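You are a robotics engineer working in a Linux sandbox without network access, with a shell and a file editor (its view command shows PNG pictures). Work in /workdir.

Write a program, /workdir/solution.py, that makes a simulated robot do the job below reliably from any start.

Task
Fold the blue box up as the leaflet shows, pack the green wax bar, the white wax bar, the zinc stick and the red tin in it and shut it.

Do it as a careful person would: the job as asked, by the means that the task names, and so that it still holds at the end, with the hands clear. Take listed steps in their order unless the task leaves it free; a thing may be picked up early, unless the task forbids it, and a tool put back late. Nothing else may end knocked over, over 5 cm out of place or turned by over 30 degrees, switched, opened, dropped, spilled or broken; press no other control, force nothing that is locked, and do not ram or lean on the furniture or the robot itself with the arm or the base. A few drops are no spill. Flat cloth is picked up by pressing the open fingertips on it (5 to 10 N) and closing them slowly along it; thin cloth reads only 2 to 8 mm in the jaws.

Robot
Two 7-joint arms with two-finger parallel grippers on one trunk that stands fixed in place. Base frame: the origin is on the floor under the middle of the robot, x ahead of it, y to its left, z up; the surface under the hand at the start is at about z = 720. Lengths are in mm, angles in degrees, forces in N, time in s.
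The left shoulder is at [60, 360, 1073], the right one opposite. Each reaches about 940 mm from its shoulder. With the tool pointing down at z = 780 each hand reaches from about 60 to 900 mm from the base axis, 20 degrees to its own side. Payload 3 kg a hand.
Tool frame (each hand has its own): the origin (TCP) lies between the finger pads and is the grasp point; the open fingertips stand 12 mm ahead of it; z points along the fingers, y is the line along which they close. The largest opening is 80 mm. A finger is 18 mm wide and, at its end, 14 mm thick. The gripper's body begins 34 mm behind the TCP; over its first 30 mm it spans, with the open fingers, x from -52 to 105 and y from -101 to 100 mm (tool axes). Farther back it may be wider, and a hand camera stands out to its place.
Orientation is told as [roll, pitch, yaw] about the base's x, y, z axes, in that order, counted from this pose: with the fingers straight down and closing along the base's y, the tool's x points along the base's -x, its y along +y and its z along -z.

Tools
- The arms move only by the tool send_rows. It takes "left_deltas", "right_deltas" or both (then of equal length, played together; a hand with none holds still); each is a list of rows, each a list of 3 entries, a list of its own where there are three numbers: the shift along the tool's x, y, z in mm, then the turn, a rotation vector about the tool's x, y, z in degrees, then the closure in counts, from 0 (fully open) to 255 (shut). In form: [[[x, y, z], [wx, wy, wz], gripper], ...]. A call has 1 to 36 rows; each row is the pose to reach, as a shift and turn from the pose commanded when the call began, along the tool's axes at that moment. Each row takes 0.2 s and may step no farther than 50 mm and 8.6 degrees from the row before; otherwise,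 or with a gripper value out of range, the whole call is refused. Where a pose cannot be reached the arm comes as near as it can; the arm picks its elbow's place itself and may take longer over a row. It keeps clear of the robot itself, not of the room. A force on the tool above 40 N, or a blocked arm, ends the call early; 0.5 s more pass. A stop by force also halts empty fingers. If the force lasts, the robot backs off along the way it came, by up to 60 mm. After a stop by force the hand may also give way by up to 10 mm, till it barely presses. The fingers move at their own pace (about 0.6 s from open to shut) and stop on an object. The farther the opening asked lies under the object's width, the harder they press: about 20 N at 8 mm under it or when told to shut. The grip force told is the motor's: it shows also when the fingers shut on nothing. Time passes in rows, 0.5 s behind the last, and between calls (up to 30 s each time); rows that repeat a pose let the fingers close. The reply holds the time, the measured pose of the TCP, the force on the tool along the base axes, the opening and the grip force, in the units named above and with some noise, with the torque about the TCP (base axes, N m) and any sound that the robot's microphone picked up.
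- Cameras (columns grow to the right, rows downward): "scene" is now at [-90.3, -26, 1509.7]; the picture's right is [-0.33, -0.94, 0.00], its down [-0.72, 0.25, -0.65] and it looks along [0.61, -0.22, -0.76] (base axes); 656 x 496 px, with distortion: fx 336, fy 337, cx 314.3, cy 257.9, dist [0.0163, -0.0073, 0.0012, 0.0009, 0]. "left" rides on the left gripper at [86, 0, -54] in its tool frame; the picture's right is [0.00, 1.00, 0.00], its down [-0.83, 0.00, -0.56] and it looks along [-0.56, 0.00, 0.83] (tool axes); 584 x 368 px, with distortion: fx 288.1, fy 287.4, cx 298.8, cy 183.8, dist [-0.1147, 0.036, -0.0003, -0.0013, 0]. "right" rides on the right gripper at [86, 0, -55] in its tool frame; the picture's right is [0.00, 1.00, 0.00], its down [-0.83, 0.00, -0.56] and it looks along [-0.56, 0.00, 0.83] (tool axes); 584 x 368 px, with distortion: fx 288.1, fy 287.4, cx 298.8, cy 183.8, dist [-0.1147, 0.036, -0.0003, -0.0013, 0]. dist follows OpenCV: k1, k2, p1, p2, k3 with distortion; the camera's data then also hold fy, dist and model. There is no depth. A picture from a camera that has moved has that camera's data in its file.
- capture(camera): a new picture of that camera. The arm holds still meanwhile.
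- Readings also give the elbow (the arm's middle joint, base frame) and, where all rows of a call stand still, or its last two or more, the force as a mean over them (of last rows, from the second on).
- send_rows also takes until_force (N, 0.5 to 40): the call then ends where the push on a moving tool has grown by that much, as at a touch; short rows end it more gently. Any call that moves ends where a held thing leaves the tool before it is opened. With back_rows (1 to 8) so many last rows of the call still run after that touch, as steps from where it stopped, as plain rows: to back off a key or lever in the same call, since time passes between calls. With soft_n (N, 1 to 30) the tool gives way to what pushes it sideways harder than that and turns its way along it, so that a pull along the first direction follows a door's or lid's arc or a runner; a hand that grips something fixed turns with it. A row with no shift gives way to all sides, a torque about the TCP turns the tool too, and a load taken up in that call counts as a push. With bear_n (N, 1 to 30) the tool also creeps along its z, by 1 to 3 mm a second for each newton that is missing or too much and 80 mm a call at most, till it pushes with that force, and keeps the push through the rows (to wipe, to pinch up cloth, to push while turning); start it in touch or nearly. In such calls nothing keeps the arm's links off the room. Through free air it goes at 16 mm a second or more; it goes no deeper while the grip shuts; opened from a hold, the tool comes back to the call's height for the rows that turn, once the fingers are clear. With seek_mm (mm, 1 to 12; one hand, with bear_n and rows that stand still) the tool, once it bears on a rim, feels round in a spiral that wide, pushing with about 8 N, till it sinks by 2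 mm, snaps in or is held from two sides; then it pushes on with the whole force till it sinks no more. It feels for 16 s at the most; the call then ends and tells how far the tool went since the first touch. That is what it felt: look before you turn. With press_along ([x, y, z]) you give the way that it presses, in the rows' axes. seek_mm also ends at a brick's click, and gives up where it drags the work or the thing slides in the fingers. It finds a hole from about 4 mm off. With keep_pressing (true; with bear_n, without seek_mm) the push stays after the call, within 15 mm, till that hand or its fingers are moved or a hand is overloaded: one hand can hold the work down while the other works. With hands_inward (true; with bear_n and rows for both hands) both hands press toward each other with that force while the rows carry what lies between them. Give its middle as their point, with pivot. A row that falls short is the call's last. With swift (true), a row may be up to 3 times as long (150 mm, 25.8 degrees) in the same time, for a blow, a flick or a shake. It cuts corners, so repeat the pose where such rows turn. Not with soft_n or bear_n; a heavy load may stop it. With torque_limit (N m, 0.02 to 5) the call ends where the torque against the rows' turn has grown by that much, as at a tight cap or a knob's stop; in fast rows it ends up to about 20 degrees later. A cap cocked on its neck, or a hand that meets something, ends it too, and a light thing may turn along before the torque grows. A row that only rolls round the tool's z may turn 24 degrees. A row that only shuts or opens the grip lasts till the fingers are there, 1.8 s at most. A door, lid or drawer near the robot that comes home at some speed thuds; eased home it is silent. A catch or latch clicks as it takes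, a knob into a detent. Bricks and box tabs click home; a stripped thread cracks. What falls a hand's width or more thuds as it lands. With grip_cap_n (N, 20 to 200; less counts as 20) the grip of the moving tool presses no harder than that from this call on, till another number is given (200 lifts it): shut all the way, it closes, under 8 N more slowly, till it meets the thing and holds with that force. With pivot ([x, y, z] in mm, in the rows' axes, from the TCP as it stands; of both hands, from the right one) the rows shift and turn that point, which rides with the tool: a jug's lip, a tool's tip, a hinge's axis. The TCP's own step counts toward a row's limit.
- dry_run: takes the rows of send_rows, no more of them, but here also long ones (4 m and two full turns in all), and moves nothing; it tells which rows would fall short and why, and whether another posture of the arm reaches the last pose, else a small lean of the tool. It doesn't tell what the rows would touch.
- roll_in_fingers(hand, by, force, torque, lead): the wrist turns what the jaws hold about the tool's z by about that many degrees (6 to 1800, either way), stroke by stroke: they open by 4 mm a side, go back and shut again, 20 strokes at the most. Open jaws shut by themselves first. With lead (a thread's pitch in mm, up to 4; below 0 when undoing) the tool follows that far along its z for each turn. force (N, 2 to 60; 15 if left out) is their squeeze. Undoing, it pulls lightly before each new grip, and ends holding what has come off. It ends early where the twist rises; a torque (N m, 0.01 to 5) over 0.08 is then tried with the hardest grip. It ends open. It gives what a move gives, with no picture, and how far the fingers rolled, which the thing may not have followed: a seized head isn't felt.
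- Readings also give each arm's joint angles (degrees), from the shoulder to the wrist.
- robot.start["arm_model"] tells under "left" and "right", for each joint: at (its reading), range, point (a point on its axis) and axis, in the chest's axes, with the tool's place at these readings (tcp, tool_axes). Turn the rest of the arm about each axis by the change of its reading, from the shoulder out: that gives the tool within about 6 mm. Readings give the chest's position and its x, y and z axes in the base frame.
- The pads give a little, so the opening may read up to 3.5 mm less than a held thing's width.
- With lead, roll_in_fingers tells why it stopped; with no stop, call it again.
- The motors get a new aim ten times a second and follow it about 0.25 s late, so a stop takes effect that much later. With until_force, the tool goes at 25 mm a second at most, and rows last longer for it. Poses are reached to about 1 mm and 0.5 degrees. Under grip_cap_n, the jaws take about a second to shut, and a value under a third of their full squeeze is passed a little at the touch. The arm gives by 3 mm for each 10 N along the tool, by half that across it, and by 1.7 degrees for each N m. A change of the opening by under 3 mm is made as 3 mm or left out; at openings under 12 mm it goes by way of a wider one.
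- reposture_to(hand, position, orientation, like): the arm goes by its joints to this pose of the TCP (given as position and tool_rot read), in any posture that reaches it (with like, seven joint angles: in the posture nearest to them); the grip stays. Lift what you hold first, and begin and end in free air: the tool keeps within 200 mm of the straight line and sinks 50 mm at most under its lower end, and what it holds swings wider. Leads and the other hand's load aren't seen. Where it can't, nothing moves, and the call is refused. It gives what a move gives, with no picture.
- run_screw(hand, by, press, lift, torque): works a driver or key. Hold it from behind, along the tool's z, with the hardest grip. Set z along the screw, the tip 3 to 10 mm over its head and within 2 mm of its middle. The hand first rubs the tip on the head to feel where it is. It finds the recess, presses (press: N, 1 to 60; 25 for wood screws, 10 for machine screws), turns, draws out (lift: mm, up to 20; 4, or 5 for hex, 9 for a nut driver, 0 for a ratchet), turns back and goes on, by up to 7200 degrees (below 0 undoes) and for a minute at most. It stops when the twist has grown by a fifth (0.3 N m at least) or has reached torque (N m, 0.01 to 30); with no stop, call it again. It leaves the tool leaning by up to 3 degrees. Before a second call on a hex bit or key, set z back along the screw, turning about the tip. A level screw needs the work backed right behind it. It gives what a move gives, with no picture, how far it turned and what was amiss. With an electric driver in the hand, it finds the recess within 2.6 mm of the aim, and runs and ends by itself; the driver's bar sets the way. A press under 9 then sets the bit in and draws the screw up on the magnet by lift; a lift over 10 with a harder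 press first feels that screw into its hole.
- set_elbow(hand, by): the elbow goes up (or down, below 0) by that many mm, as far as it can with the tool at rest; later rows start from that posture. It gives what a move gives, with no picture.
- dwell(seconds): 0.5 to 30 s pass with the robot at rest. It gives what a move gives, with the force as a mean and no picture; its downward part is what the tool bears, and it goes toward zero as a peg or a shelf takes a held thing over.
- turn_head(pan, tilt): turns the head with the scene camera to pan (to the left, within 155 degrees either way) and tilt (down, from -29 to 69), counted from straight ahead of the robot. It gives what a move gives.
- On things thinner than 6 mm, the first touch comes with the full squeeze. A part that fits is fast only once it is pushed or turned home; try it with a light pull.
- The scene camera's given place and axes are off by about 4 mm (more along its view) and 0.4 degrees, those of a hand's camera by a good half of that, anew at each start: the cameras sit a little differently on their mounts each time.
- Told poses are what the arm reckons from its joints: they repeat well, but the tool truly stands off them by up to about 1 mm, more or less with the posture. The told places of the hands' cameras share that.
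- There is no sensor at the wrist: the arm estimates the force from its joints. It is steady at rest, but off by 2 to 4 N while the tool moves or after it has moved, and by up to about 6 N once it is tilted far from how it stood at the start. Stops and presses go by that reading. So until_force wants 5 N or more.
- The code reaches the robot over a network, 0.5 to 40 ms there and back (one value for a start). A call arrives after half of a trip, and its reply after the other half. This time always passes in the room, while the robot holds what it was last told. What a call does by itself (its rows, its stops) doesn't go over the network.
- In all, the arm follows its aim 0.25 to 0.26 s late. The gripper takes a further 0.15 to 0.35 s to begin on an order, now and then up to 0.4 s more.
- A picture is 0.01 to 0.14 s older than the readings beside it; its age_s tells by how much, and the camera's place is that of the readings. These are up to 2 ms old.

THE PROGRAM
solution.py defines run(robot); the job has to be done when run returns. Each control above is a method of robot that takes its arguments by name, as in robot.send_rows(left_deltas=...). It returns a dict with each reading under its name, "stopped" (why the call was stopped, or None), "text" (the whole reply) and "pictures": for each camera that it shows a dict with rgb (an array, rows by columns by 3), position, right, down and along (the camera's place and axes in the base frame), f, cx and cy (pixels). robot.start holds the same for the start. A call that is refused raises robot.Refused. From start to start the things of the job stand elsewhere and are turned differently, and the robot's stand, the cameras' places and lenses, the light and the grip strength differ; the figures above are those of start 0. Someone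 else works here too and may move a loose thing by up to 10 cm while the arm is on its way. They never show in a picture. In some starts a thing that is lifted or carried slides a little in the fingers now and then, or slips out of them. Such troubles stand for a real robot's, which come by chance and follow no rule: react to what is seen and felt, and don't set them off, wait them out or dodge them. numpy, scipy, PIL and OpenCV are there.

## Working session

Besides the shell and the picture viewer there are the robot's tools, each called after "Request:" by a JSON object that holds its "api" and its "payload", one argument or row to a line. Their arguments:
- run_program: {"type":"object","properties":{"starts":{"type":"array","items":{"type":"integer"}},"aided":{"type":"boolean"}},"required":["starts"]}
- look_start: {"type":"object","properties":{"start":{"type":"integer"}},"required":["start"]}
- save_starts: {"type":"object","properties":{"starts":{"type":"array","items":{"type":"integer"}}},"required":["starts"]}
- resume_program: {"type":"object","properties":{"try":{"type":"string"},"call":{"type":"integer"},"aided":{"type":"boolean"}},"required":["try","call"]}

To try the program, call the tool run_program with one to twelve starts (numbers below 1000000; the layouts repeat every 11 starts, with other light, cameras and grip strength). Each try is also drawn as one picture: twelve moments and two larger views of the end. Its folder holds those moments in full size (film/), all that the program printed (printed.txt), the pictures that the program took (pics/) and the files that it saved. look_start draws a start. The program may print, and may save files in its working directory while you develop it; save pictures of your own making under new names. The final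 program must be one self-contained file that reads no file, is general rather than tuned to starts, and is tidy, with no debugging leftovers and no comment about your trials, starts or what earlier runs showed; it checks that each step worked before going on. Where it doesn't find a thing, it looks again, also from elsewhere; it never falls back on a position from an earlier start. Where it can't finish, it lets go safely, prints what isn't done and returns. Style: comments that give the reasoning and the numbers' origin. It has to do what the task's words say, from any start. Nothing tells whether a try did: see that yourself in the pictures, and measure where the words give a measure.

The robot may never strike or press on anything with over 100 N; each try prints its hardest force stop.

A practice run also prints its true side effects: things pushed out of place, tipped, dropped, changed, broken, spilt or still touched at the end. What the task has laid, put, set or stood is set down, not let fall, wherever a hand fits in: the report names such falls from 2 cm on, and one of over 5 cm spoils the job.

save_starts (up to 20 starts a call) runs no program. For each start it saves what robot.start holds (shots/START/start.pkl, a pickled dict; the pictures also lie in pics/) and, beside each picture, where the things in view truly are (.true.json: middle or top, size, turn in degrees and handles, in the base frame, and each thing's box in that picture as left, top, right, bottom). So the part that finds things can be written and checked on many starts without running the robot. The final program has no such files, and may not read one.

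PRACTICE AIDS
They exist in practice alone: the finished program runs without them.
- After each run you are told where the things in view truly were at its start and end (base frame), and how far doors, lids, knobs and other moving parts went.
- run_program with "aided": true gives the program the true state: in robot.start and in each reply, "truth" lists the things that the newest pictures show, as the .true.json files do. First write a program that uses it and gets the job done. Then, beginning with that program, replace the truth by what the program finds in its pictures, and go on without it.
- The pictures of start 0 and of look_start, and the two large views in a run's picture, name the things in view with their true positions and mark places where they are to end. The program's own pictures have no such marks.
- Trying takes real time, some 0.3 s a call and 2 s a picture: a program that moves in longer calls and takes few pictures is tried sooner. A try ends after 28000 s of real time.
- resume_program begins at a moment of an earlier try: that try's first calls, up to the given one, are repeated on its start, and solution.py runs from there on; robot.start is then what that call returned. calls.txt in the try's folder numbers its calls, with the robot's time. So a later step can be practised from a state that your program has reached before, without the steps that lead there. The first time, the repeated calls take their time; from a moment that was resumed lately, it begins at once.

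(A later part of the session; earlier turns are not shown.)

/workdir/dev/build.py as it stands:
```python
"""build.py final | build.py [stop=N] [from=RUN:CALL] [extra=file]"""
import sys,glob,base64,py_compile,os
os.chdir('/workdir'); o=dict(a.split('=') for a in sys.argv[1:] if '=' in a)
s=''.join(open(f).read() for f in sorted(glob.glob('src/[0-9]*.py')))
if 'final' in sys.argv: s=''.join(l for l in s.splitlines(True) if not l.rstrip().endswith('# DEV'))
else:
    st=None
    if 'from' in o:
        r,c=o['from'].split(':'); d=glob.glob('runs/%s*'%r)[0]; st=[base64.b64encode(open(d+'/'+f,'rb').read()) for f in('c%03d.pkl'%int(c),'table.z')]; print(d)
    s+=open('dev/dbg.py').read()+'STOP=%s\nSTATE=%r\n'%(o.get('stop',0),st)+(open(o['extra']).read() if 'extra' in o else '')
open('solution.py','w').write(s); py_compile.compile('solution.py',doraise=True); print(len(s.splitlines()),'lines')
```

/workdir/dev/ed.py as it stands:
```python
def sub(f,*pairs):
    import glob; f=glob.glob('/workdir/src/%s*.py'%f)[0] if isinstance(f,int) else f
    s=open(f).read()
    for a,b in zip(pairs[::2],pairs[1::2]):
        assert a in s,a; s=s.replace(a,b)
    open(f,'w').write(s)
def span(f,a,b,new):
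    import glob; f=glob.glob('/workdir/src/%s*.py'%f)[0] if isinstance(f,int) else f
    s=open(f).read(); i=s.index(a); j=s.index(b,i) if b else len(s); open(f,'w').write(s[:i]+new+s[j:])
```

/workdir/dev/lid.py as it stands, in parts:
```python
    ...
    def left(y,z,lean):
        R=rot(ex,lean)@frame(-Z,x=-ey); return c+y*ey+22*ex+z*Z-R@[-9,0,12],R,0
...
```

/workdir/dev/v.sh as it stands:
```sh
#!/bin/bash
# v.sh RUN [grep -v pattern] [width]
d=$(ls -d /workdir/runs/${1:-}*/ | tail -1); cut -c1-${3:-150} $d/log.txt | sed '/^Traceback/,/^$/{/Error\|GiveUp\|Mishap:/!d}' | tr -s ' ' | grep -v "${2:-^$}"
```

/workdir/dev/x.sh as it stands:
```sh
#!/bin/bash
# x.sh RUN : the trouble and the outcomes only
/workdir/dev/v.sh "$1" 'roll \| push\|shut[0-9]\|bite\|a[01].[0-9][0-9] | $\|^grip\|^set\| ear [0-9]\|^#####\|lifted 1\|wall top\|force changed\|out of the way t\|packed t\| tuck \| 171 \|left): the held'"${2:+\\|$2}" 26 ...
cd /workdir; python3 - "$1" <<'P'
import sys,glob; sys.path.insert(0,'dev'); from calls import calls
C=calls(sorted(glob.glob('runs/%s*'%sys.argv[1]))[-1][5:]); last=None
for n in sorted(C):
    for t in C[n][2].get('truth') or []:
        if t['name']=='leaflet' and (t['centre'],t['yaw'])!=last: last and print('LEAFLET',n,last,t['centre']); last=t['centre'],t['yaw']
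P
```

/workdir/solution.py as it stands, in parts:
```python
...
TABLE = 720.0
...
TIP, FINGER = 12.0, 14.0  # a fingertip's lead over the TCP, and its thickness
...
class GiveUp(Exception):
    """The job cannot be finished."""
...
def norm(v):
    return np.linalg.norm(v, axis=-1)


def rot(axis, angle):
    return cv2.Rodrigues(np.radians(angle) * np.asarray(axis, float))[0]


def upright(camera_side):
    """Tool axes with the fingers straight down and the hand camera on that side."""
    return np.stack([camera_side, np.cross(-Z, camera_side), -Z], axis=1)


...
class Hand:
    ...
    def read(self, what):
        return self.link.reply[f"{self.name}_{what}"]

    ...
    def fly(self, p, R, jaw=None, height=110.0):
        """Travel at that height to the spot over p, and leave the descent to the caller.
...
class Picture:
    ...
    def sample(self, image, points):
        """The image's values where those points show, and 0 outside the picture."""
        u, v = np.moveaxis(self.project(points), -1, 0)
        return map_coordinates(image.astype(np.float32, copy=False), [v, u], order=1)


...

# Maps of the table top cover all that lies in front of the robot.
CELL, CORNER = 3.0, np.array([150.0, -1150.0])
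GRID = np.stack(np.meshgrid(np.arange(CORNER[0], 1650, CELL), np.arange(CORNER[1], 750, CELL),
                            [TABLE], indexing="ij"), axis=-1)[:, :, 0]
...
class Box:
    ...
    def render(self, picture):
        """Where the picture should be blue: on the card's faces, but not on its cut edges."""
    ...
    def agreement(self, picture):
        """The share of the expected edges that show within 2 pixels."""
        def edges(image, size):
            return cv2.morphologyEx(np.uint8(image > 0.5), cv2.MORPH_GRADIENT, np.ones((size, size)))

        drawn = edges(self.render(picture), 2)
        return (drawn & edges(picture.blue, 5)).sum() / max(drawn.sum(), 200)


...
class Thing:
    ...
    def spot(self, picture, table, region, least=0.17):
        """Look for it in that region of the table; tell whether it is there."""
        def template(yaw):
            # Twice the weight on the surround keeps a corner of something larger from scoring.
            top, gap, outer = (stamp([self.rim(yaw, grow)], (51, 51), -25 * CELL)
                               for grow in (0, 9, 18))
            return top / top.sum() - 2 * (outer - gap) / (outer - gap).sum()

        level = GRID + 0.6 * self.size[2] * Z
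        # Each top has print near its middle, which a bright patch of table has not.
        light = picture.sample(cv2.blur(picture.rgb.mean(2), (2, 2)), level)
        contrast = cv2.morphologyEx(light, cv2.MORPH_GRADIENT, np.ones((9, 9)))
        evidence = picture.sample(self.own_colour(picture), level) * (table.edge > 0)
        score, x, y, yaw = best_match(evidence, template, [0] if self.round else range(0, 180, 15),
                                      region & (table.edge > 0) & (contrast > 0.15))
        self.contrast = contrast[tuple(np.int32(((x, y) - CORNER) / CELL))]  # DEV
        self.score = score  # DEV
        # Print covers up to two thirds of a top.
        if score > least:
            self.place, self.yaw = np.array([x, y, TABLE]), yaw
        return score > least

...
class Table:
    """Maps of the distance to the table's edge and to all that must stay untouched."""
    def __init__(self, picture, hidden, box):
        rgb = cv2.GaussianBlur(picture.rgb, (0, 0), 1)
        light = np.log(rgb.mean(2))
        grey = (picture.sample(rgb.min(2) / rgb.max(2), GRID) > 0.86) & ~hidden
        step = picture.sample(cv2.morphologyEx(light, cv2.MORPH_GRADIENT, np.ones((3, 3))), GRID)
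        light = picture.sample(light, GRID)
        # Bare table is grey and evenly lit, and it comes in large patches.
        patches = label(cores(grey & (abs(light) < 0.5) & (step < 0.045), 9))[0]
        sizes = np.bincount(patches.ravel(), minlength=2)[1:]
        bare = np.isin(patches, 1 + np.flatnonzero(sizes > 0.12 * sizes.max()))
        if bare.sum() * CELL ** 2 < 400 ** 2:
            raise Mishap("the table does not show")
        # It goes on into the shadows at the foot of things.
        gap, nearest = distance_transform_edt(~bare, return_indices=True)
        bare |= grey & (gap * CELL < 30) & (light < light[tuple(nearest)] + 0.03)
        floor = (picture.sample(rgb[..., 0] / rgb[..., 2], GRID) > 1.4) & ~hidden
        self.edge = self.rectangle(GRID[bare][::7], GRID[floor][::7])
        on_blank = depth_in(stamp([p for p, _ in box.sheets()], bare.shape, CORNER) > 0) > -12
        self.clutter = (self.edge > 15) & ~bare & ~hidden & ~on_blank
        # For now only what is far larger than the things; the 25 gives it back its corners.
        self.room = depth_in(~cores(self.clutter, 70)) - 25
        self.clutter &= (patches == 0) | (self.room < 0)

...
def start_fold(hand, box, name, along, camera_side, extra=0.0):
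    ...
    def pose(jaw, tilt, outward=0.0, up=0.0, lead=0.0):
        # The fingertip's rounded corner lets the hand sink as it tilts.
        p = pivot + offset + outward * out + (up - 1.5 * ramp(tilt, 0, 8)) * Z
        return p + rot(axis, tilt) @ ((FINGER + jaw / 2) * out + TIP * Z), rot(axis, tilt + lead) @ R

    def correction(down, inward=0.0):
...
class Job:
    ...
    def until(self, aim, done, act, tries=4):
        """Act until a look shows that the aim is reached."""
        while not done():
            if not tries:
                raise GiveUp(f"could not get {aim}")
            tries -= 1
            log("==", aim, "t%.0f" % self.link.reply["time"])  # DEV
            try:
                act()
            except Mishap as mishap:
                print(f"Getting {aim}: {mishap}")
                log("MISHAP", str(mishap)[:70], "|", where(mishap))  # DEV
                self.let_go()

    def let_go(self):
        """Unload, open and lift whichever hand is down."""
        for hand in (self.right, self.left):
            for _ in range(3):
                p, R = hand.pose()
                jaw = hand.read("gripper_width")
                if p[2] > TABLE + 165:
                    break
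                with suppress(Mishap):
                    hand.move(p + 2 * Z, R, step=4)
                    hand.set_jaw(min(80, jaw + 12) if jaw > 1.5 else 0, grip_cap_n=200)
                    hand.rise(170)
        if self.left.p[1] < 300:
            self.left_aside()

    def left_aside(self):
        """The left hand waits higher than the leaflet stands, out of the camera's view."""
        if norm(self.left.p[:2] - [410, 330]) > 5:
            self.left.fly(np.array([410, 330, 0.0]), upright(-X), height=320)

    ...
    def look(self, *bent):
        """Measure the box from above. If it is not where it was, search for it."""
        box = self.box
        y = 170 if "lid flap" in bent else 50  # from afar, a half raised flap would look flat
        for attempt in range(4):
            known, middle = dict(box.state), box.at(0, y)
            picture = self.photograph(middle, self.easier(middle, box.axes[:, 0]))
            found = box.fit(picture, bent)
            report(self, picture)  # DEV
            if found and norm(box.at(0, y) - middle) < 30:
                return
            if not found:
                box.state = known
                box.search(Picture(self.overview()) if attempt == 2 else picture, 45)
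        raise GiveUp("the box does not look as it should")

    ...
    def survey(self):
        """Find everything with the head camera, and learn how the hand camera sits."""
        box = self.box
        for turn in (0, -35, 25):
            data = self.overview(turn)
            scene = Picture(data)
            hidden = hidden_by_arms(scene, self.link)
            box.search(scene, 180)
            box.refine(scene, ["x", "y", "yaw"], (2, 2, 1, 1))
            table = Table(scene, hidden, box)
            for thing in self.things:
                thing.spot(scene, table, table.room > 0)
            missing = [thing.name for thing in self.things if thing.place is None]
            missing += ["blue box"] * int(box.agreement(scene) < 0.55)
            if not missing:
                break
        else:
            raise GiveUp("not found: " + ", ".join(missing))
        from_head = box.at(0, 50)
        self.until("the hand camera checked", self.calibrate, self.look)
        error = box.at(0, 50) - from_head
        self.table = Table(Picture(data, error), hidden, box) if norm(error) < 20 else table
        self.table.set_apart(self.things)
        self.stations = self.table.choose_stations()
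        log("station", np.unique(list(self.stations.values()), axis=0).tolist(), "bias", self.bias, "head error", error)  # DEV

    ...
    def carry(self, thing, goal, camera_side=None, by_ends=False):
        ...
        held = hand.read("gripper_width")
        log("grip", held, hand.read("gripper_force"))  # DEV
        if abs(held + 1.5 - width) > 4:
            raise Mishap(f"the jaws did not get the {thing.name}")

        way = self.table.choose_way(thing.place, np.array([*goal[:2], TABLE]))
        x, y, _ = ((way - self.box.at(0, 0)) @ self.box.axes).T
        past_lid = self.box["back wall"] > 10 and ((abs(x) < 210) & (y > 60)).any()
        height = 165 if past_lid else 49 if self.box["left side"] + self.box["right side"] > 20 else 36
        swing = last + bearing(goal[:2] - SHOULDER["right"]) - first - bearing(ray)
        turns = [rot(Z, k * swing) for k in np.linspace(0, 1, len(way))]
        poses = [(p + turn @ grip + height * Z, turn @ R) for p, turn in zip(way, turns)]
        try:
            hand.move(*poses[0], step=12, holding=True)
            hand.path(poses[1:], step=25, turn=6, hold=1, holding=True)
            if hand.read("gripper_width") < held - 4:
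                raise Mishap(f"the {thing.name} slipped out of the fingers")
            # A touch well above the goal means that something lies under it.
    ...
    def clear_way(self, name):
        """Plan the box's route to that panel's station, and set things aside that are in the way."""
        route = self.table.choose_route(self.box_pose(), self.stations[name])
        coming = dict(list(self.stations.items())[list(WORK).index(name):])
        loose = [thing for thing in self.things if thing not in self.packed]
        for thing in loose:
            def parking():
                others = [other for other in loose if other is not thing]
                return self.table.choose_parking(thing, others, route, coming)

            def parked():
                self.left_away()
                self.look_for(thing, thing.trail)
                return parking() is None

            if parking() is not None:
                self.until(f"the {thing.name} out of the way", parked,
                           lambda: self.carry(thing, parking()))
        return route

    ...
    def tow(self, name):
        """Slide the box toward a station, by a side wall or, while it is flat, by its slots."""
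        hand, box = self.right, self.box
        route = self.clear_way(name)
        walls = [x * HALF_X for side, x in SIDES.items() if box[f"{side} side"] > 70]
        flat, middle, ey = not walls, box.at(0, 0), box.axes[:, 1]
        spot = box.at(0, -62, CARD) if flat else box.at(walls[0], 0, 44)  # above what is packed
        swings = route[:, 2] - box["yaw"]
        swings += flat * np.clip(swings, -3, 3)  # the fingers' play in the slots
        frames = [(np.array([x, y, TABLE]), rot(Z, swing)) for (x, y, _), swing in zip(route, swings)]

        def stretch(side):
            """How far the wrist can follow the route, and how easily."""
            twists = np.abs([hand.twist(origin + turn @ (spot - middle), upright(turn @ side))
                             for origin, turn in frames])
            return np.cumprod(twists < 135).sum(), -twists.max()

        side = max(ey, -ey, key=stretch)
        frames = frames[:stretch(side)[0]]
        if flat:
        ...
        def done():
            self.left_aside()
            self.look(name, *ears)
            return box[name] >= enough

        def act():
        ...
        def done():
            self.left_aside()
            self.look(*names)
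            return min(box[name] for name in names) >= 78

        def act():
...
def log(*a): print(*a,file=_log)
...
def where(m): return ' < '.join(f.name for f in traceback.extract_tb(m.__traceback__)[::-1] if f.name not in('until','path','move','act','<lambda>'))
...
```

View /workdir/runs/104_start206/film.png

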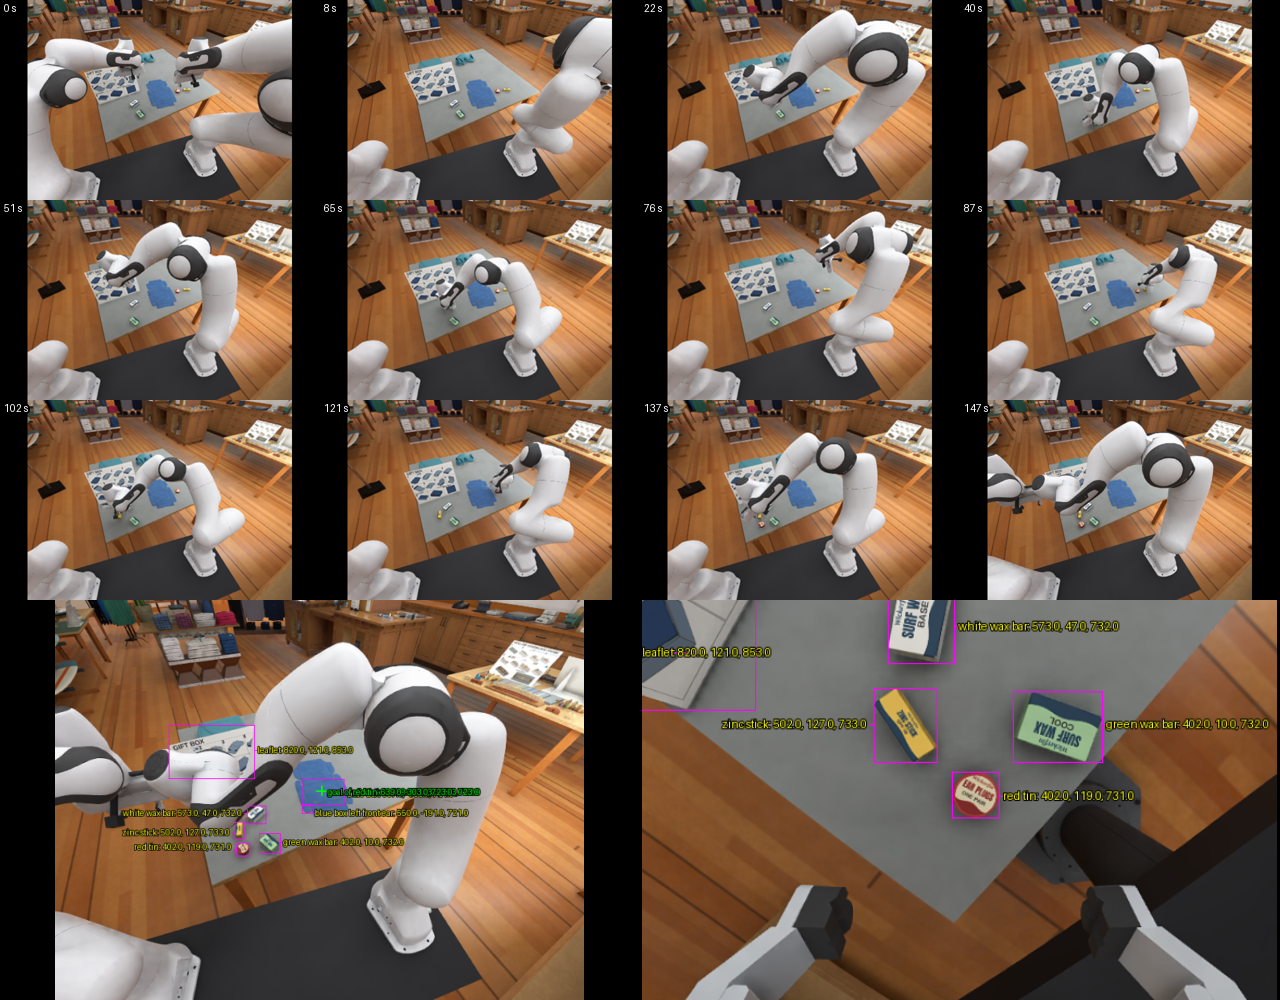

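```bash
cd /workdir && python3 - <<'P'
exec(open('dev/ed.py').read())
span(6,'''        while not done():
            if not tries:''','''    def let_go(self):''','''        for tried in range(tries + 1):
            try:
                if done():
                    return
                if tried < tries:
                    log("==", aim, "t%.0f" % self.link.reply["time"])  # DEV
                    act()
            except Mishap as mishap:
                print(f"Getting {aim}: {mishap}")
                log("MISHAP", str(mishap)[:70], "|", where(mishap))  # DEV
                self.let_go()
        raise GiveUp(f"could not get {aim}")

''')
sub(6,'''        if norm(self.left.p[:2] - [410, 330]) > 5:
            self.left.fly(''','''        if self.left.p[1] > 700 and self.right.p[1] > -120:  # the wrists would meet
            self.right.fly(np.array([500, -300, 0.0]), upright(-X), height=290)
        if norm(self.left.p[:2] - [410, 330]) > 5:
            self.left.fly(''')
sub(6,'''        box = self.box
        for turn in (0, -35, 25):
''','''        box, missing = self.box, ["table"]
        for turn in (0, -35, 25):
''','''            table = Table(scene, hidden, box)
            for thing in self.things:
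''','''            try:
                table = Table(scene, hidden, box)
            except Mishap:
                continue
            for thing in self.things:
''')
sub(3,'''        def edges(image, size):
            return cv2.morphologyEx(np.uint8(image > 0.5), cv2.MORPH_GRADIENT, np.ones((size, size)))

        drawn = edges(self.render(picture), 2)
        return (drawn & edges(picture.blue, 5)).sum() / max(drawn.sum(), 200)
''','''        drawn = local_range(np.uint8(self.render(picture) > 0.5), 2)
        seen = local_range(np.uint8(picture.blue > 0.5), 5)
        return (drawn & seen).sum() / max(drawn.sum(), 200)
''','''        contrast = cv2.morphologyEx(light, cv2.MORPH_GRADIENT, np.ones((9, 9)))
''','''        contrast = local_range(light, 9)
''','''# Maps of the table top cover''','''def local_range(image, size):
    return cv2.morphologyEx(image, cv2.MORPH_GRADIENT, np.ones((size, size)))


# Maps of the table top cover''')
sub(4,'''picture.sample(cv2.morphologyEx(light, cv2.MORPH_GRADIENT, np.ones((3, 3))), GRID)''','''picture.sample(local_range(light, 3), GRID)''')
sub(5,'''        return p + rot(axis, tilt) @ ((FINGER + jaw / 2) * out + TIP * Z), rot(axis, tilt + lead) @ R
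''','''        p += rot(axis, tilt) @ ((FINGER + jaw / 2) * out + TIP * Z)
        return p, rot(axis, tilt + lead) @ R
''')
sub(6,'''        height = 165 if past_lid else 49 if self.box["left side"] + self.box["right side"] > 20 else 36
''','''        walls_up = self.box["left side"] + self.box["right side"] > 20
        height = 165 if past_lid else 49 if walls_up else 36
''','''"""Plan the box's route to that panel's station, and set things aside that are in the way."""''','''"""Plan the box's route to that panel's station, and set aside what is in the way."""''',
'''        frames = [(np.array([x, y, TABLE]), rot(Z, swing)) for (x, y, _), swing in zip(route, swings)]
''','''        frames = [(np.array([x, y, TABLE]), rot(Z, swing))
                  for (x, y, _), swing in zip(route, swings)]
''')
P
python3 dev/build.py final && awk 'length>100{print FILENAME": "FNR": "length}' solution.py; python3 dev/build.py
```

```text
1592 lines
1692 lines
```

Request:
{"api": "run_program", "payload": {
  "starts": [206,205,199],
  "aided": true
}}

```text
start 206: the program ran to its end; ended at 1401 s after 727 calls; force stops 0; side effects: none; picture: runs/105_start206/film.png
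truly, at the start (base frame, mm): blue box middle [637.0, -303.0, 721.0], turned -91.0 degrees; green wax bar middle [463.0, -51.0, 732.0], turned 23.0 degrees; blue box inside top [639.0, -303.0, 723.0], turned -91.0 degrees; white wax bar middle [595.0, -18.0, 732.0], turned -58.0 degrees; zinc stick middle [639.0, -587.0, 733.0], turned 74.0 degrees; red tin middle [644.0, -488.0, 731.0], turned 134.0 degrees; leaflet middle [820.0, 121.0, 853.0], turned -78.0 degrees; blue box left side middle [640.0, -192.0, 721.0], turned to 0.0 degrees (shut 90.0, open 0.0); blue box left back ear middle [728.0, -194.0, 721.0], turned to 0.0 degrees (shut 90.0, open 0.0); blue box left front ear middle [550.0, -191.0, 721.0], turned to 0.0 degrees (shut 90.0, open 0.0); blue box inner wall middle [503.0, -301.0, 721.0], turned to 0.0 degrees (shut 90.0, open 0.0); blue box right front ear middle [545.0, -412.0, 721.0], turned to 0.0 degrees (shut 90.0, open 0.0); blue box wall top middle [526.0, -301.0, 721.0], turned to -0.0 degrees (shut 90.0, open 0.0); blue box left lid wing middle [814.0, -206.0, 721.0], turned to 0.0 degrees (shut 90.0, open 0.0); blue box front wall middle [548.0, -302.0, 721.0], turned to -0.0 degrees (shut 90.0, open 0.0); blue box back wall middle [726.0, -305.0, 721.0], turned to -0.0 degrees (shut 90.0, open 0.0)
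truly, at the end (base frame, mm): blue box middle [535.0, -194.0, 721.0], turned -164.0 degrees; blue box inside top [536.0, -196.0, 723.0], turned -164.0 degrees; white wax bar middle [479.0, -199.0, 735.0], turned -74.0 degrees; blue box lid middle [537.0, -201.0, 760.0], turned to 94.0 degrees (shut 90.0, open 0.0); blue box left back ear middle [619.0, -239.0, 740.0], turned to 89.3 degrees (shut 90.0, open 0.0); blue box back wall middle [554.0, -262.0, 741.0], turned to 86.8 degrees (shut 90.0, open 0.0); blue box left lid wing middle [619.0, -176.0, 745.0], turned to 93.5 degrees (shut 90.0, open 0.0); blue box left side middle [623.0, -170.0, 741.0], turned to 91.1 degrees (shut 90.0, open 0.0); blue box wall top middle [517.0, -130.0, 761.0], turned to 88.1 degrees (shut 90.0, open 0.0); blue box right back ear middle [486.0, -276.0, 741.0], turned to 89.2 degrees (shut 90.0, open 0.0); blue box lid flap middle [520.0, -138.0, 744.0], turned to 85.3 degrees (shut 90.0, open 0.0); blue box inner wall middle [518.0, -134.0, 742.0], turned to 90.8 degrees (shut 90.0, open 0.0); blue box left front ear middle [582.0, -113.0, 740.0], turned to 89.5 degrees (shut 90.0, open 0.0); blue box right lid wing middle [452.0, -222.0, 745.0], turned to 88.6 degrees (shut 90.0, open 0.0); blue box front wall middle [517.0, -127.0, 741.0], turned to 89.2 degrees (shut 90.0, open 0.0); blue box right side middle [447.0, -219.0, 741.0], turned to 89.1 degrees (shut 90.0, open 0.0)
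truly, parts that move: blue box left side turns from 90 (shut) to 0 (open) degrees: 0 at the start, 0 to 156.7 on the way, 91.1 at the end; blue box left back ear turns from 90 (shut) to 0 (open) degrees: 0 at the start, -59.2 to 158 on the way, 89.3 at the end; blue box left front ear turns from 90 (shut) to 0 (open) degrees: 0 at the start, -58.8 to 149.5 on the way, 89.5 at the end; blue box inner wall turns from 90 (shut) to 0 (open) degrees: 0 at the start, -0.1 to 110.1 on the way, 90.8 at the end; blue box right front ear turns from 90 (shut) to 0 (open) degrees: 0 at the start, -27 to 151.6 on the way, 89.5 at the end; blue box wall top turns from 90 (shut) to 0 (open) degrees: -0 at the start, -0 to 98.9 on the way, 88.1 at the end; blue box left lid wing turns from 90 (shut) to 0 (open) degrees: 0 at the start, 0 to 159 on the way, 93.5 at the end; blue box front wall turns from 90 (shut) to 0 (open) degrees: -0 at the start, -0.1 to 91.3 on the way, 89.2 at the end
Getting the white wax bar out of the way: the jaws did not get the white wax bar
The box is folded, packed and shut.

start 205: the program ran to its end; ended at 1527 s after 796 calls; force stops 1, the hardest at 42 N; side effects: none; picture: runs/105_start205/film.png
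truly, at the start (base frame, mm): blue box middle [628.0, -283.0, 721.0], turned -91.0 degrees; green wax bar middle [508.0, -56.0, 732.0], turned -62.0 degrees; blue box inside top [629.0, -283.0, 723.0], turned -91.0 degrees; white wax bar middle [599.0, 6.0, 732.0], turned 4.0 degrees; zinc stick middle [561.0, -484.0, 733.0], turned 80.0 degrees; red tin middle [762.0, -463.0, 731.0], turned 30.0 degrees; blue box left front ear middle [540.0, -171.0, 721.0], turned to 0.0 degrees (shut 90.0, open 0.0); blue box right front ear middle [536.0, -393.0, 721.0], turned to 0.0 degrees (shut 90.0, open 0.0); blue box left side middle [630.0, -172.0, 721.0], turned to 0.0 degrees (shut 90.0, open 0.0); blue box left back ear middle [718.0, -174.0, 721.0], turned to 0.0 degrees (shut 90.0, open 0.0); blue box right side middle [626.0, -394.0, 721.0], turned to 0.0 degrees (shut 90.0, open 0.0); blue box inner wall middle [494.0, -281.0, 721.0], turned to 0.0 degrees (shut 90.0, open 0.0); blue box wall top middle [516.0, -281.0, 721.0], turned to -0.0 degrees (shut 90.0, open 0.0); blue box front wall middle [539.0, -282.0, 721.0], turned to -0.0 degrees (shut 90.0, open 0.0); blue box left lid wing middle [804.0, -185.0, 721.0], turned to 0.0 degrees (shut 90.0, open 0.0); blue box right back ear middle [714.0, -396.0, 721.0], turned to 0.0 degrees (shut 90.0, open 0.0)
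truly, at the end (base frame, mm): blue box middle [552.0, -200.0, 721.0], turned -166.0 degrees; green wax bar middle [605.0, -177.0, 735.0], turned -76.0 degrees; blue box inside top [553.0, -202.0, 723.0], turned -166.0 degrees; white wax bar middle [495.0, -203.0, 735.0], turned -76.0 degrees; red tin middle [551.0, -190.0, 734.0], turned 63.0 degrees; blue box lid middle [554.0, -207.0, 760.0], turned to 93.4 degrees (shut 90.0, open 0.0); blue box left back ear middle [636.0, -247.0, 741.0], turned to 89.2 degrees (shut 90.0, open 0.0); blue box back wall middle [570.0, -268.0, 741.0], turned to 86.7 degrees (shut 90.0, open 0.0); blue box left lid wing middle [637.0, -183.0, 746.0], turned to 93.7 degrees (shut 90.0, open 0.0); blue box left side middle [641.0, -177.0, 741.0], turned to 89.7 degrees (shut 90.0, open 0.0); blue box wall top middle [536.0, -136.0, 761.0], turned to 88.3 degrees (shut 90.0, open 0.0); blue box right back ear middle [501.0, -281.0, 741.0], turned to 89.2 degrees (shut 90.0, open 0.0); blue box lid flap middle [538.0, -144.0, 745.0], turned to 85.8 degrees (shut 90.0, open 0.0); blue box inner wall middle [537.0, -140.0, 742.0], turned to 90.7 degrees (shut 90.0, open 0.0); blue box left front ear middle [601.0, -120.0, 741.0], turned to 89.5 degrees (shut 90.0, open 0.0); blue box right lid wing middle [469.0, -226.0, 746.0], turned to 89.1 degrees (shut 90.0, open 0.0)
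truly, parts that move: blue box left front ear turns from 90 (shut) to 0 (open) degrees: 0 at the start, -33.9 to 148.6 on the way, 89.5 at the end; blue box right front ear turns from 90 (shut) to 0 (open) degrees: 0 at the start, -26.4 to 151.2 on the way, 89.5 at the end; blue box left side turns from 90 (shut) to 0 (open) degrees: 0 at the start, 0 to 149.8 on the way, 89.7 at the end; blue box left back ear turns from 90 (shut) to 0 (open) degrees: 0 at the start, -34.5 to 158 on the way, 89.2 at the end; blue box right side turns from 90 (shut) to 0 (open) degrees: 0 at the start, 0 to 147.2 on the way, 89 at the end; blue box inner wall turns from 90 (shut) to 0 (open) degrees: 0 at the start, -0.6 to 110.4 on the way, 90.7 at the end; blue box wall top turns from 90 (shut) to 0 (open) degrees: -0 at the start, -0 to 98.5 on the way, 88.3 at the end; blue box front wall turns from 90 (shut) to 0 (open) degrees: -0 at the start, -0.1 to 91.5 on the way, 89.2 at the end
Getting the left side folded up: stopped in row 5 (right hand): the force on the tool passed its limit at 42 N (the readings are from after the stop); the commanded pose is now the measured one
The box is folded, packed and shut.

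start 199: the program ran to its end; ended at 1308 s after 672 calls; force stops 0; side effects: none; picture: runs/105_start199/film.png
truly, at the start (base frame, mm): blue box middle [540.0, -422.0, 721.0], turned -114.0 degrees; green wax bar middle [469.0, -183.0, 732.0], turned 96.0 degrees; blue box inside top [541.0, -422.0, 723.0], turned -114.0 degrees; white wax bar middle [499.0, -59.0, 732.0], turned -29.0 degrees; zinc stick middle [477.0, -639.0, 733.0], turned 130.0 degrees; red tin middle [586.0, -694.0, 731.0], turned -2.0 degrees; leaflet middle [766.0, -4.0, 853.0], turned -91.0 degrees; blue box right side middle [494.0, -523.0, 721.0], turned to 0.0 degrees (shut 90.0, open 0.0); blue box right front ear middle [412.0, -486.0, 721.0], turned to 0.0 degrees (shut 90.0, open 0.0); blue box right back ear middle [575.0, -559.0, 721.0], turned to 0.0 degrees (shut 90.0, open 0.0); blue box front wall middle [458.0, -386.0, 721.0], turned to -0.0 degrees (shut 90.0, open 0.0); blue box wall top middle [438.0, -376.0, 721.0], turned to -0.0 degrees (shut 90.0, open 0.0); blue box inner wall middle [417.0, -367.0, 721.0], turned to 0.0 degrees (shut 90.0, open 0.0); blue box back wall middle [621.0, -458.0, 721.0], turned to -0.0 degrees (shut 90.0, open 0.0); blue box right lid wing middle [658.0, -586.0, 721.0], turned to 0.0 degrees (shut 90.0, open 0.0); blue box left side middle [585.0, -320.0, 721.0], turned to 0.0 degrees (shut 90.0, open 0.0)
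truly, at the end (base frame, mm): blue box inside top [512.0, -242.0, 723.0], turned -169.0 degrees; blue box lid middle [513.0, -247.0, 760.0], turned to 93.7 degrees (shut 90.0, open 0.0); blue box left back ear middle [592.0, -292.0, 741.0], turned to 89.3 degrees (shut 90.0, open 0.0); blue box back wall middle [525.0, -309.0, 741.0], turned to 86.8 degrees (shut 90.0, open 0.0); blue box left lid wing middle [597.0, -229.0, 745.0], turned to 94.1 degrees (shut 90.0, open 0.0); blue box left side middle [602.0, -223.0, 741.0], turned to 89.8 degrees (shut 90.0, open 0.0); blue box wall top middle [500.0, -175.0, 761.0], turned to 88.8 degrees (shut 90.0, open 0.0); blue box lid flap middle [501.0, -183.0, 744.0], turned to 85.5 degrees (shut 90.0, open 0.0); blue box inner wall middle [501.0, -179.0, 742.0], turned to 90.2 degrees (shut 90.0, open 0.0); blue box right lid wing middle [427.0, -261.0, 745.0], turned to 88.9 degrees (shut 90.0, open 0.0); blue box front wall middle [499.0, -172.0, 741.0], turned to 89.2 degrees (shut 90.0, open 0.0); blue box right side middle [422.0, -257.0, 741.0], turned to 89.2 degrees (shut 90.0, open 0.0); leaflet middle [766.0, -4.0, 853.0], turned -91.0 degrees
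truly, parts that move: blue box right side turns from 90 (shut) to 0 (open) degrees: 0 at the start, 0 to 148.1 on the way, 89.2 at the end; blue box right front ear turns from 90 (shut) to 0 (open) degrees: 0 at the start, -27.8 to 150.5 on the way, 89.5 at the end; blue box right back ear turns from 90 (shut) to 0 (open) degrees: 0 at the start, -28 to 158 on the way, 89.2 at the end; blue box front wall turns from 90 (shut) to 0 (open) degrees: -0 at the start, -0.1 to 91.6 on the way, 89.2 at the end; blue box wall top turns from 90 (shut) to 0 (open) degrees: -0 at the start, -0 to 98.3 on the way, 88.8 at the end; blue box inner wall turns from 90 (shut) to 0 (open) degrees: 0 at the start, 0 to 105.7 on the way, 90.2 at the end; blue box back wall turns from 90 (shut) to 0 (open) degrees: -0 at the start, -0.5 to 90.8 on the way, 86.8 at the end; blue box right lid wing turns from 90 (shut) to 0 (open) degrees: 0 at the start, 0 to 150.4 on the way, 88.9 at the end
The box is folded, packed and shut.
```

```bash
cd /workdir; for r in 105_start206 105_start205 105_start199; do echo "--- $r"; dev/x.sh $r 'folded up t' | grep -v '^look [0-9]* a0.9\|^look [0-9]* a1\|^==' ; done; grep -n -B12 -A14 'MISHAP' runs/105_start205/log.txt | cut -c1-170
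```

```text
--- 105_start206
station [[540.0, -200.0, 194.0]] bias [-1.1 0.4 -1.4] head error [-0.4 6.2 0. ]
MISHAP the jaws did not get the white wax bar | carry
 towed 85 r -5 -65 17 F 3 4 10 w76 [538 -204 -166]
 lifted 0 102 r -84 45 27 F -3 -3 26 w63 Sl12
 lifted 0 122 r -82 45 27 F -5 -2 22 w64 Sl55
look 130 a0.89 Sl33 | [525 -205 -166] Sl30
 over -0.3 149 r -76 45 26 F -5 0 10 w0 Sl157 FEl-59 BEl-59
 towed 167 r -91 0 44 F -0 0 1 w2 [539 -200 -167] Sl90
 lifted 0 183 r 83 45 26 F 4 2 24 w63 Sr8
 lifted 0 203 r 83 45 26 F 2 3 22 w63 [544 -200 -166] Sr47
 over -0.5 228 r 78 44 28 F 8 -1 12 w0 Sr147 FEr-27 BEr-28
 ! 336 heard: click, click
 over -0.7 431 r 76 160 24 F -1 1 8 w0 Wr150
 lifted 0 454 r -74 163 24 F -6 -1 24 w63 Wl8
 lifted 0 473 r -75 163 24 F -6 -0 24 w63 Wl46
 over -0.4 499 r -79 163 22 F -2 -1 4 w0 Wl159
 lifted 0 523 r -0 221 23 F 1 3 25 w63 fl9
 lifted 0 542 r -0 222 23 F -0 7 25 w64 fl47
 over -1.4 567 r -1 245 32 F -2 9 2 w0 fl106
 raised 592 r 88 68 141 F 2 3 3 w3 L4
green 646 0.64 (-42 -12) ERR [ 1.6 2.3 -0.6]
 180 721 r -23 36 42 F -1 0 1 w80 BEl89 L94 fl85
--- 105_start205
station [[550.0, -200.0, 194.0]] bias [ 1. -2.3 -3.3] head error [-12.3 -7.6 0. ]
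 towed 84 r -4 -63 16 F 2 6 14 w76 [548 -204 -166]
 lifted 0 101 r -82 44 26 F -1 -0 24 w62 [535 -206 -166] Sl14
 towed 115 r -0 -59 16 F 4 1 11 w76 [545 -201 -166]
 ! 130 row 5 (right): the force passed its limit at 42 N
MISHAP stopped in row 5 (right hand): the force on the tool passed its limit | start_fold
 towed 142 r -0 -66 16 F 3 0 10 w76 [546 -201 -167]
 lifted 0 158 r -84 45 27 F -3 1 24 w64 Sl48
look 166 a0.89 Sl29 BEl2 | [542 -203 -167] Sl25
 over 0.5 184 r -78 45 29 F -5 1 11 w0 Sl150 FEl-34 BEl-34
 over 0.4 233 r 79 45 28 F 8 -1 8 w0 Sr147 FEr-26 BEr-27
 ! 365 heard: click, click
 over -1.0 460 r 77 160 24 F -3 -1 6 w0 Wr150
 lifted 0 483 r -74 163 23 F -6 -1 23 w61 [546 -202 -165] Wl7
 lifted 0 503 r -72 162 23 F -5 0 23 w61 [537 -201 -167] Wl16
 towed 517 r -92 0 44 F 1 0 -1 w2 [550 -199 -166]
 over -1.8 539 r -78 163 22 F 2 0 5 w0 Wl158
 lifted 0 563 r 1 221 22 F 2 6 23 w61 [547 -191 -167] fl14
 lifted 0 582 r 1 220 23 F -4 6 25 w61 
 towed 613 r -91 0 44 F -1 -1 1 w2 [550 -200 -166]
 over -0.6 636 r -0 246 32 F -2 4 2 w0 fl105
 raised 661 r 87 68 141 F -3 1 -1 w3 L3
 180 790 r -22 36 42 F -0 1 1 w80 [552 -200 -166] BEl89 L93 fl86
look 796 a0.76 B87 L90 fl53 | BEr89
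--- 105_start199
station [[510.0, -130.0, 179.0], [515.0, -240.0, 182.0], [515.0, -240.0, 191.0], [520.0, -240.0, 188.0]] bias [ 4.4 -2.2 -6.5] head error [-2.7 0.8 0. ]
green 24 0.65 (-457 -219) ERR [-3.2 0.7 0.3]
 towed 68 r -3 -66 17 F 1 3 12 w76 [511 -242 -178]
look 92 a0.86 Sl23 BEl-6 | [505 -242 -178] Sl21
 over 0.5 111 r -77 45 28 F -8 -3 10 w0 Sl152 FEl-42 BEl-43
 towed 129 r -92 0 44 F 0 -1 -3 w2 [510 -130 179]
 over -0.5 170 r 78 44 28 F 8 -2 10 w0 [514 -130 180] Sr148 FEr-28 BEr-28
 towed 212 r -92 0 44 F 1 -2 -0 w2 [515 -240 -169]
 ! 297 heard: click, click
 over 0.0 392 r 78 160 24 F 1 -1 6 w0 Wr150
 over -1.3 442 r -79 163 22 F -3 -1 6 w0 Wl159
 over -0.6 491 r -0 246 32 F -3 7 0 w0 fl107
 raised 537 r 88 68 141 F 2 4 1 w3 L5
green 551 0.65 (-71 -319) ERR [-3. 0.1 0.2]
green 567 0.62 (-41 -11) ERR [-2.3 1.1 -0.1]
green 591 0.62 (-41 -11) ERR [-2.5 1.1 -0. ]
 180 666 r -22 36 42 F -1 -0 1 w80 [512 -240 -169] BEl89 L94 fl86
look 672 a0.74 F89 B87 L88 fl57 | BEr89
27-== the box to where both arms reach it t143
28-    towed 84 r -4 -63 16 F 2 6 14 w76 [548 -204 -166]
29-look 90 a0.93 | 
30-    bite 97 r -91 45 13 F 3 -1 30 w74 [546 -204 -166]
31-    lifted 0 101 r -82 44 26 F -1 -0 24 w62 [535 -206 -166] Sl14
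32-look 109 a0.92 Sl13 BEl-3 | [530 -207 -166]
33-== the left side folded up t209
34-== the box to where both arms reach it t209
35-    towed 115 r -0 -59 16 F 4 1 11 w76 [545 -201 -166]
36-look 121 a0.91 | 
37-    bite 128 r -92 45 13 F 2 1 27 w73 
38-   ! 130 row 5 (right): the force passed its limit at 42 N
39:MISHAP stopped in row 5 (right hand): the force on the tool passed its limit  | start_fold
40-look 136 a0.93 | [532 -204 -166]
41-== the left side folded up t257
42-== the box to where both arms reach it t257
43-    towed 142 r -0 -66 16 F 3 0 10 w76 [546 -201 -167]
44-look 148 a0.93 | 
45-    bite 154 r -94 45 14 F -2 1 23 w69  Sl16
46-    lifted 0 158 r -84 45 27 F -3 1 24 w64  Sl48
47-look 166 a0.89 Sl29 BEl2 | [542 -203 -167] Sl25
48-== the left side folded up t317
49-    push41 177 r -136 45 27 F -3 -3 1 w0  Sl38
50-    push74 178 r -118 45 41 F -6 -1 4 w0  Sl70
51-    push100 179 r -103 45 42 F -4 0 0 w0  Sl94
52-    push126 180 r -90 45 40 F -6 -0 -3 w0  Sl122
53-    push152 181 r -82 45 34 F -7 -0 5 w0  Sl138 FEl-4 BEl-3
```

View /workdir/runs/105_start199/film.png

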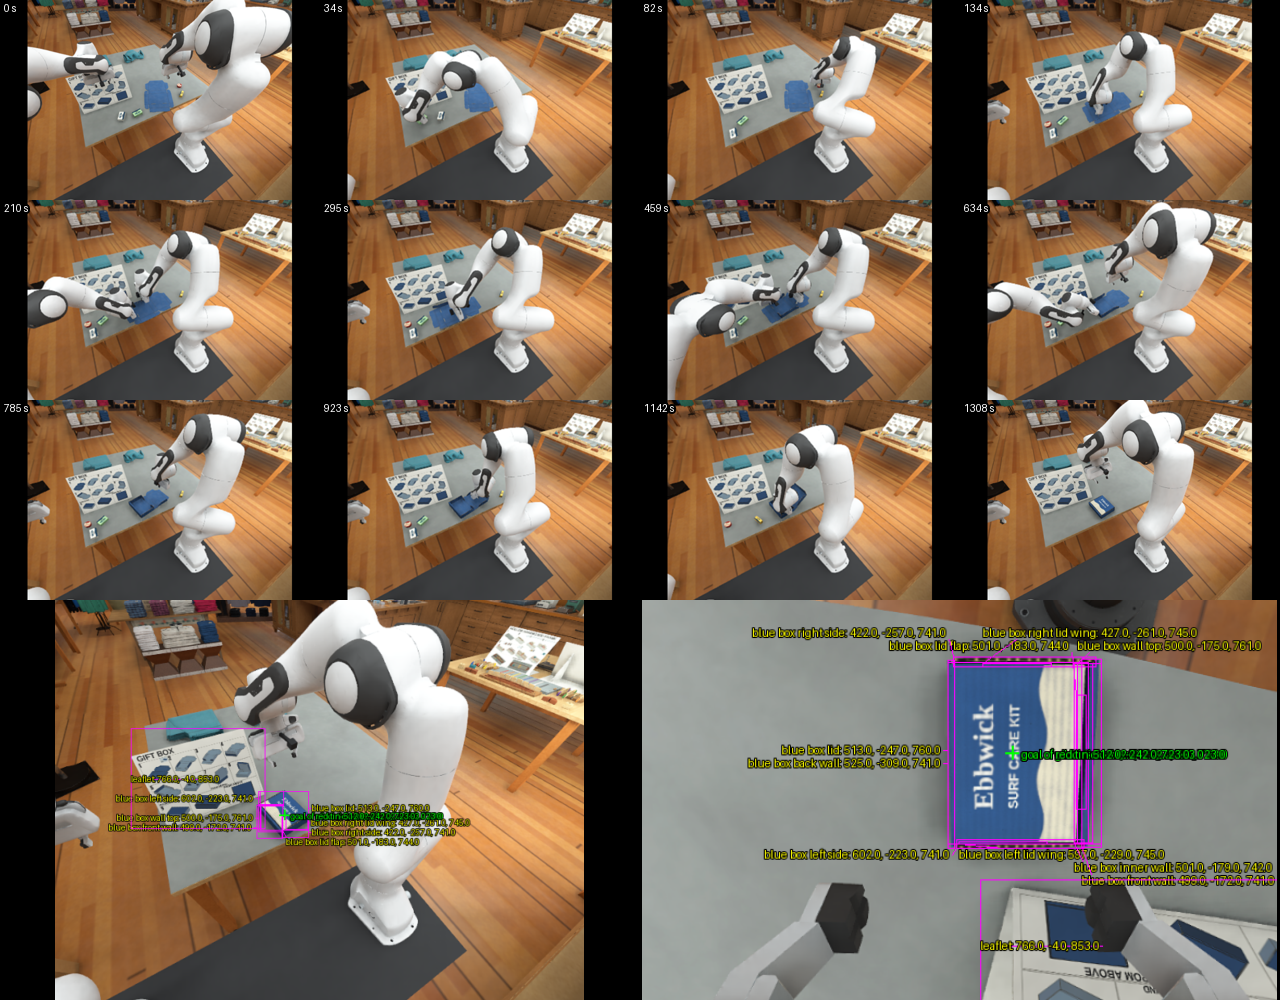

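```bash
cd /workdir; ls; ls dev; ls /tmp/*.png | head -30
```

```text
__pycache__
dev
pics
runs
shots
solution.py
src
start0
base.py
bite.py
bite2.py
build.py
calls.py
cam.py
chain.py
dbg.py
ed.py
frc.py
geo.py
jnt.py
keep
kin.py
last.sh
lid.py
lid_sweep.py
mk.sh
old5.py
old6.py
prim.py
roll.py
s2.sh
sheet.py
short.sh
sol_080.py
sol_081.py
sol_100.py
sol_103.py
src_091
src_093
t_false.py
t_fit.py
t_plan.py
t_port.py
t_refit.py
t_scene.py
t_thing.py
tab.py
two.py
v.sh
w.sh
x.sh
x_shut.py
x_tow.py
/tmp/002_left.png
/tmp/004_left.png
/tmp/006_left.png
/tmp/011_right.png
/tmp/014_right.png
/tmp/a.png
/tmp/b.png
/tmp/ch.png
/tmp/lay.png
/tmp/m.png
/tmp/o.png
```

```bash
cd /workdir; ls pics | head; ls runs/002*/pics | head
```

```text
(no output)
```

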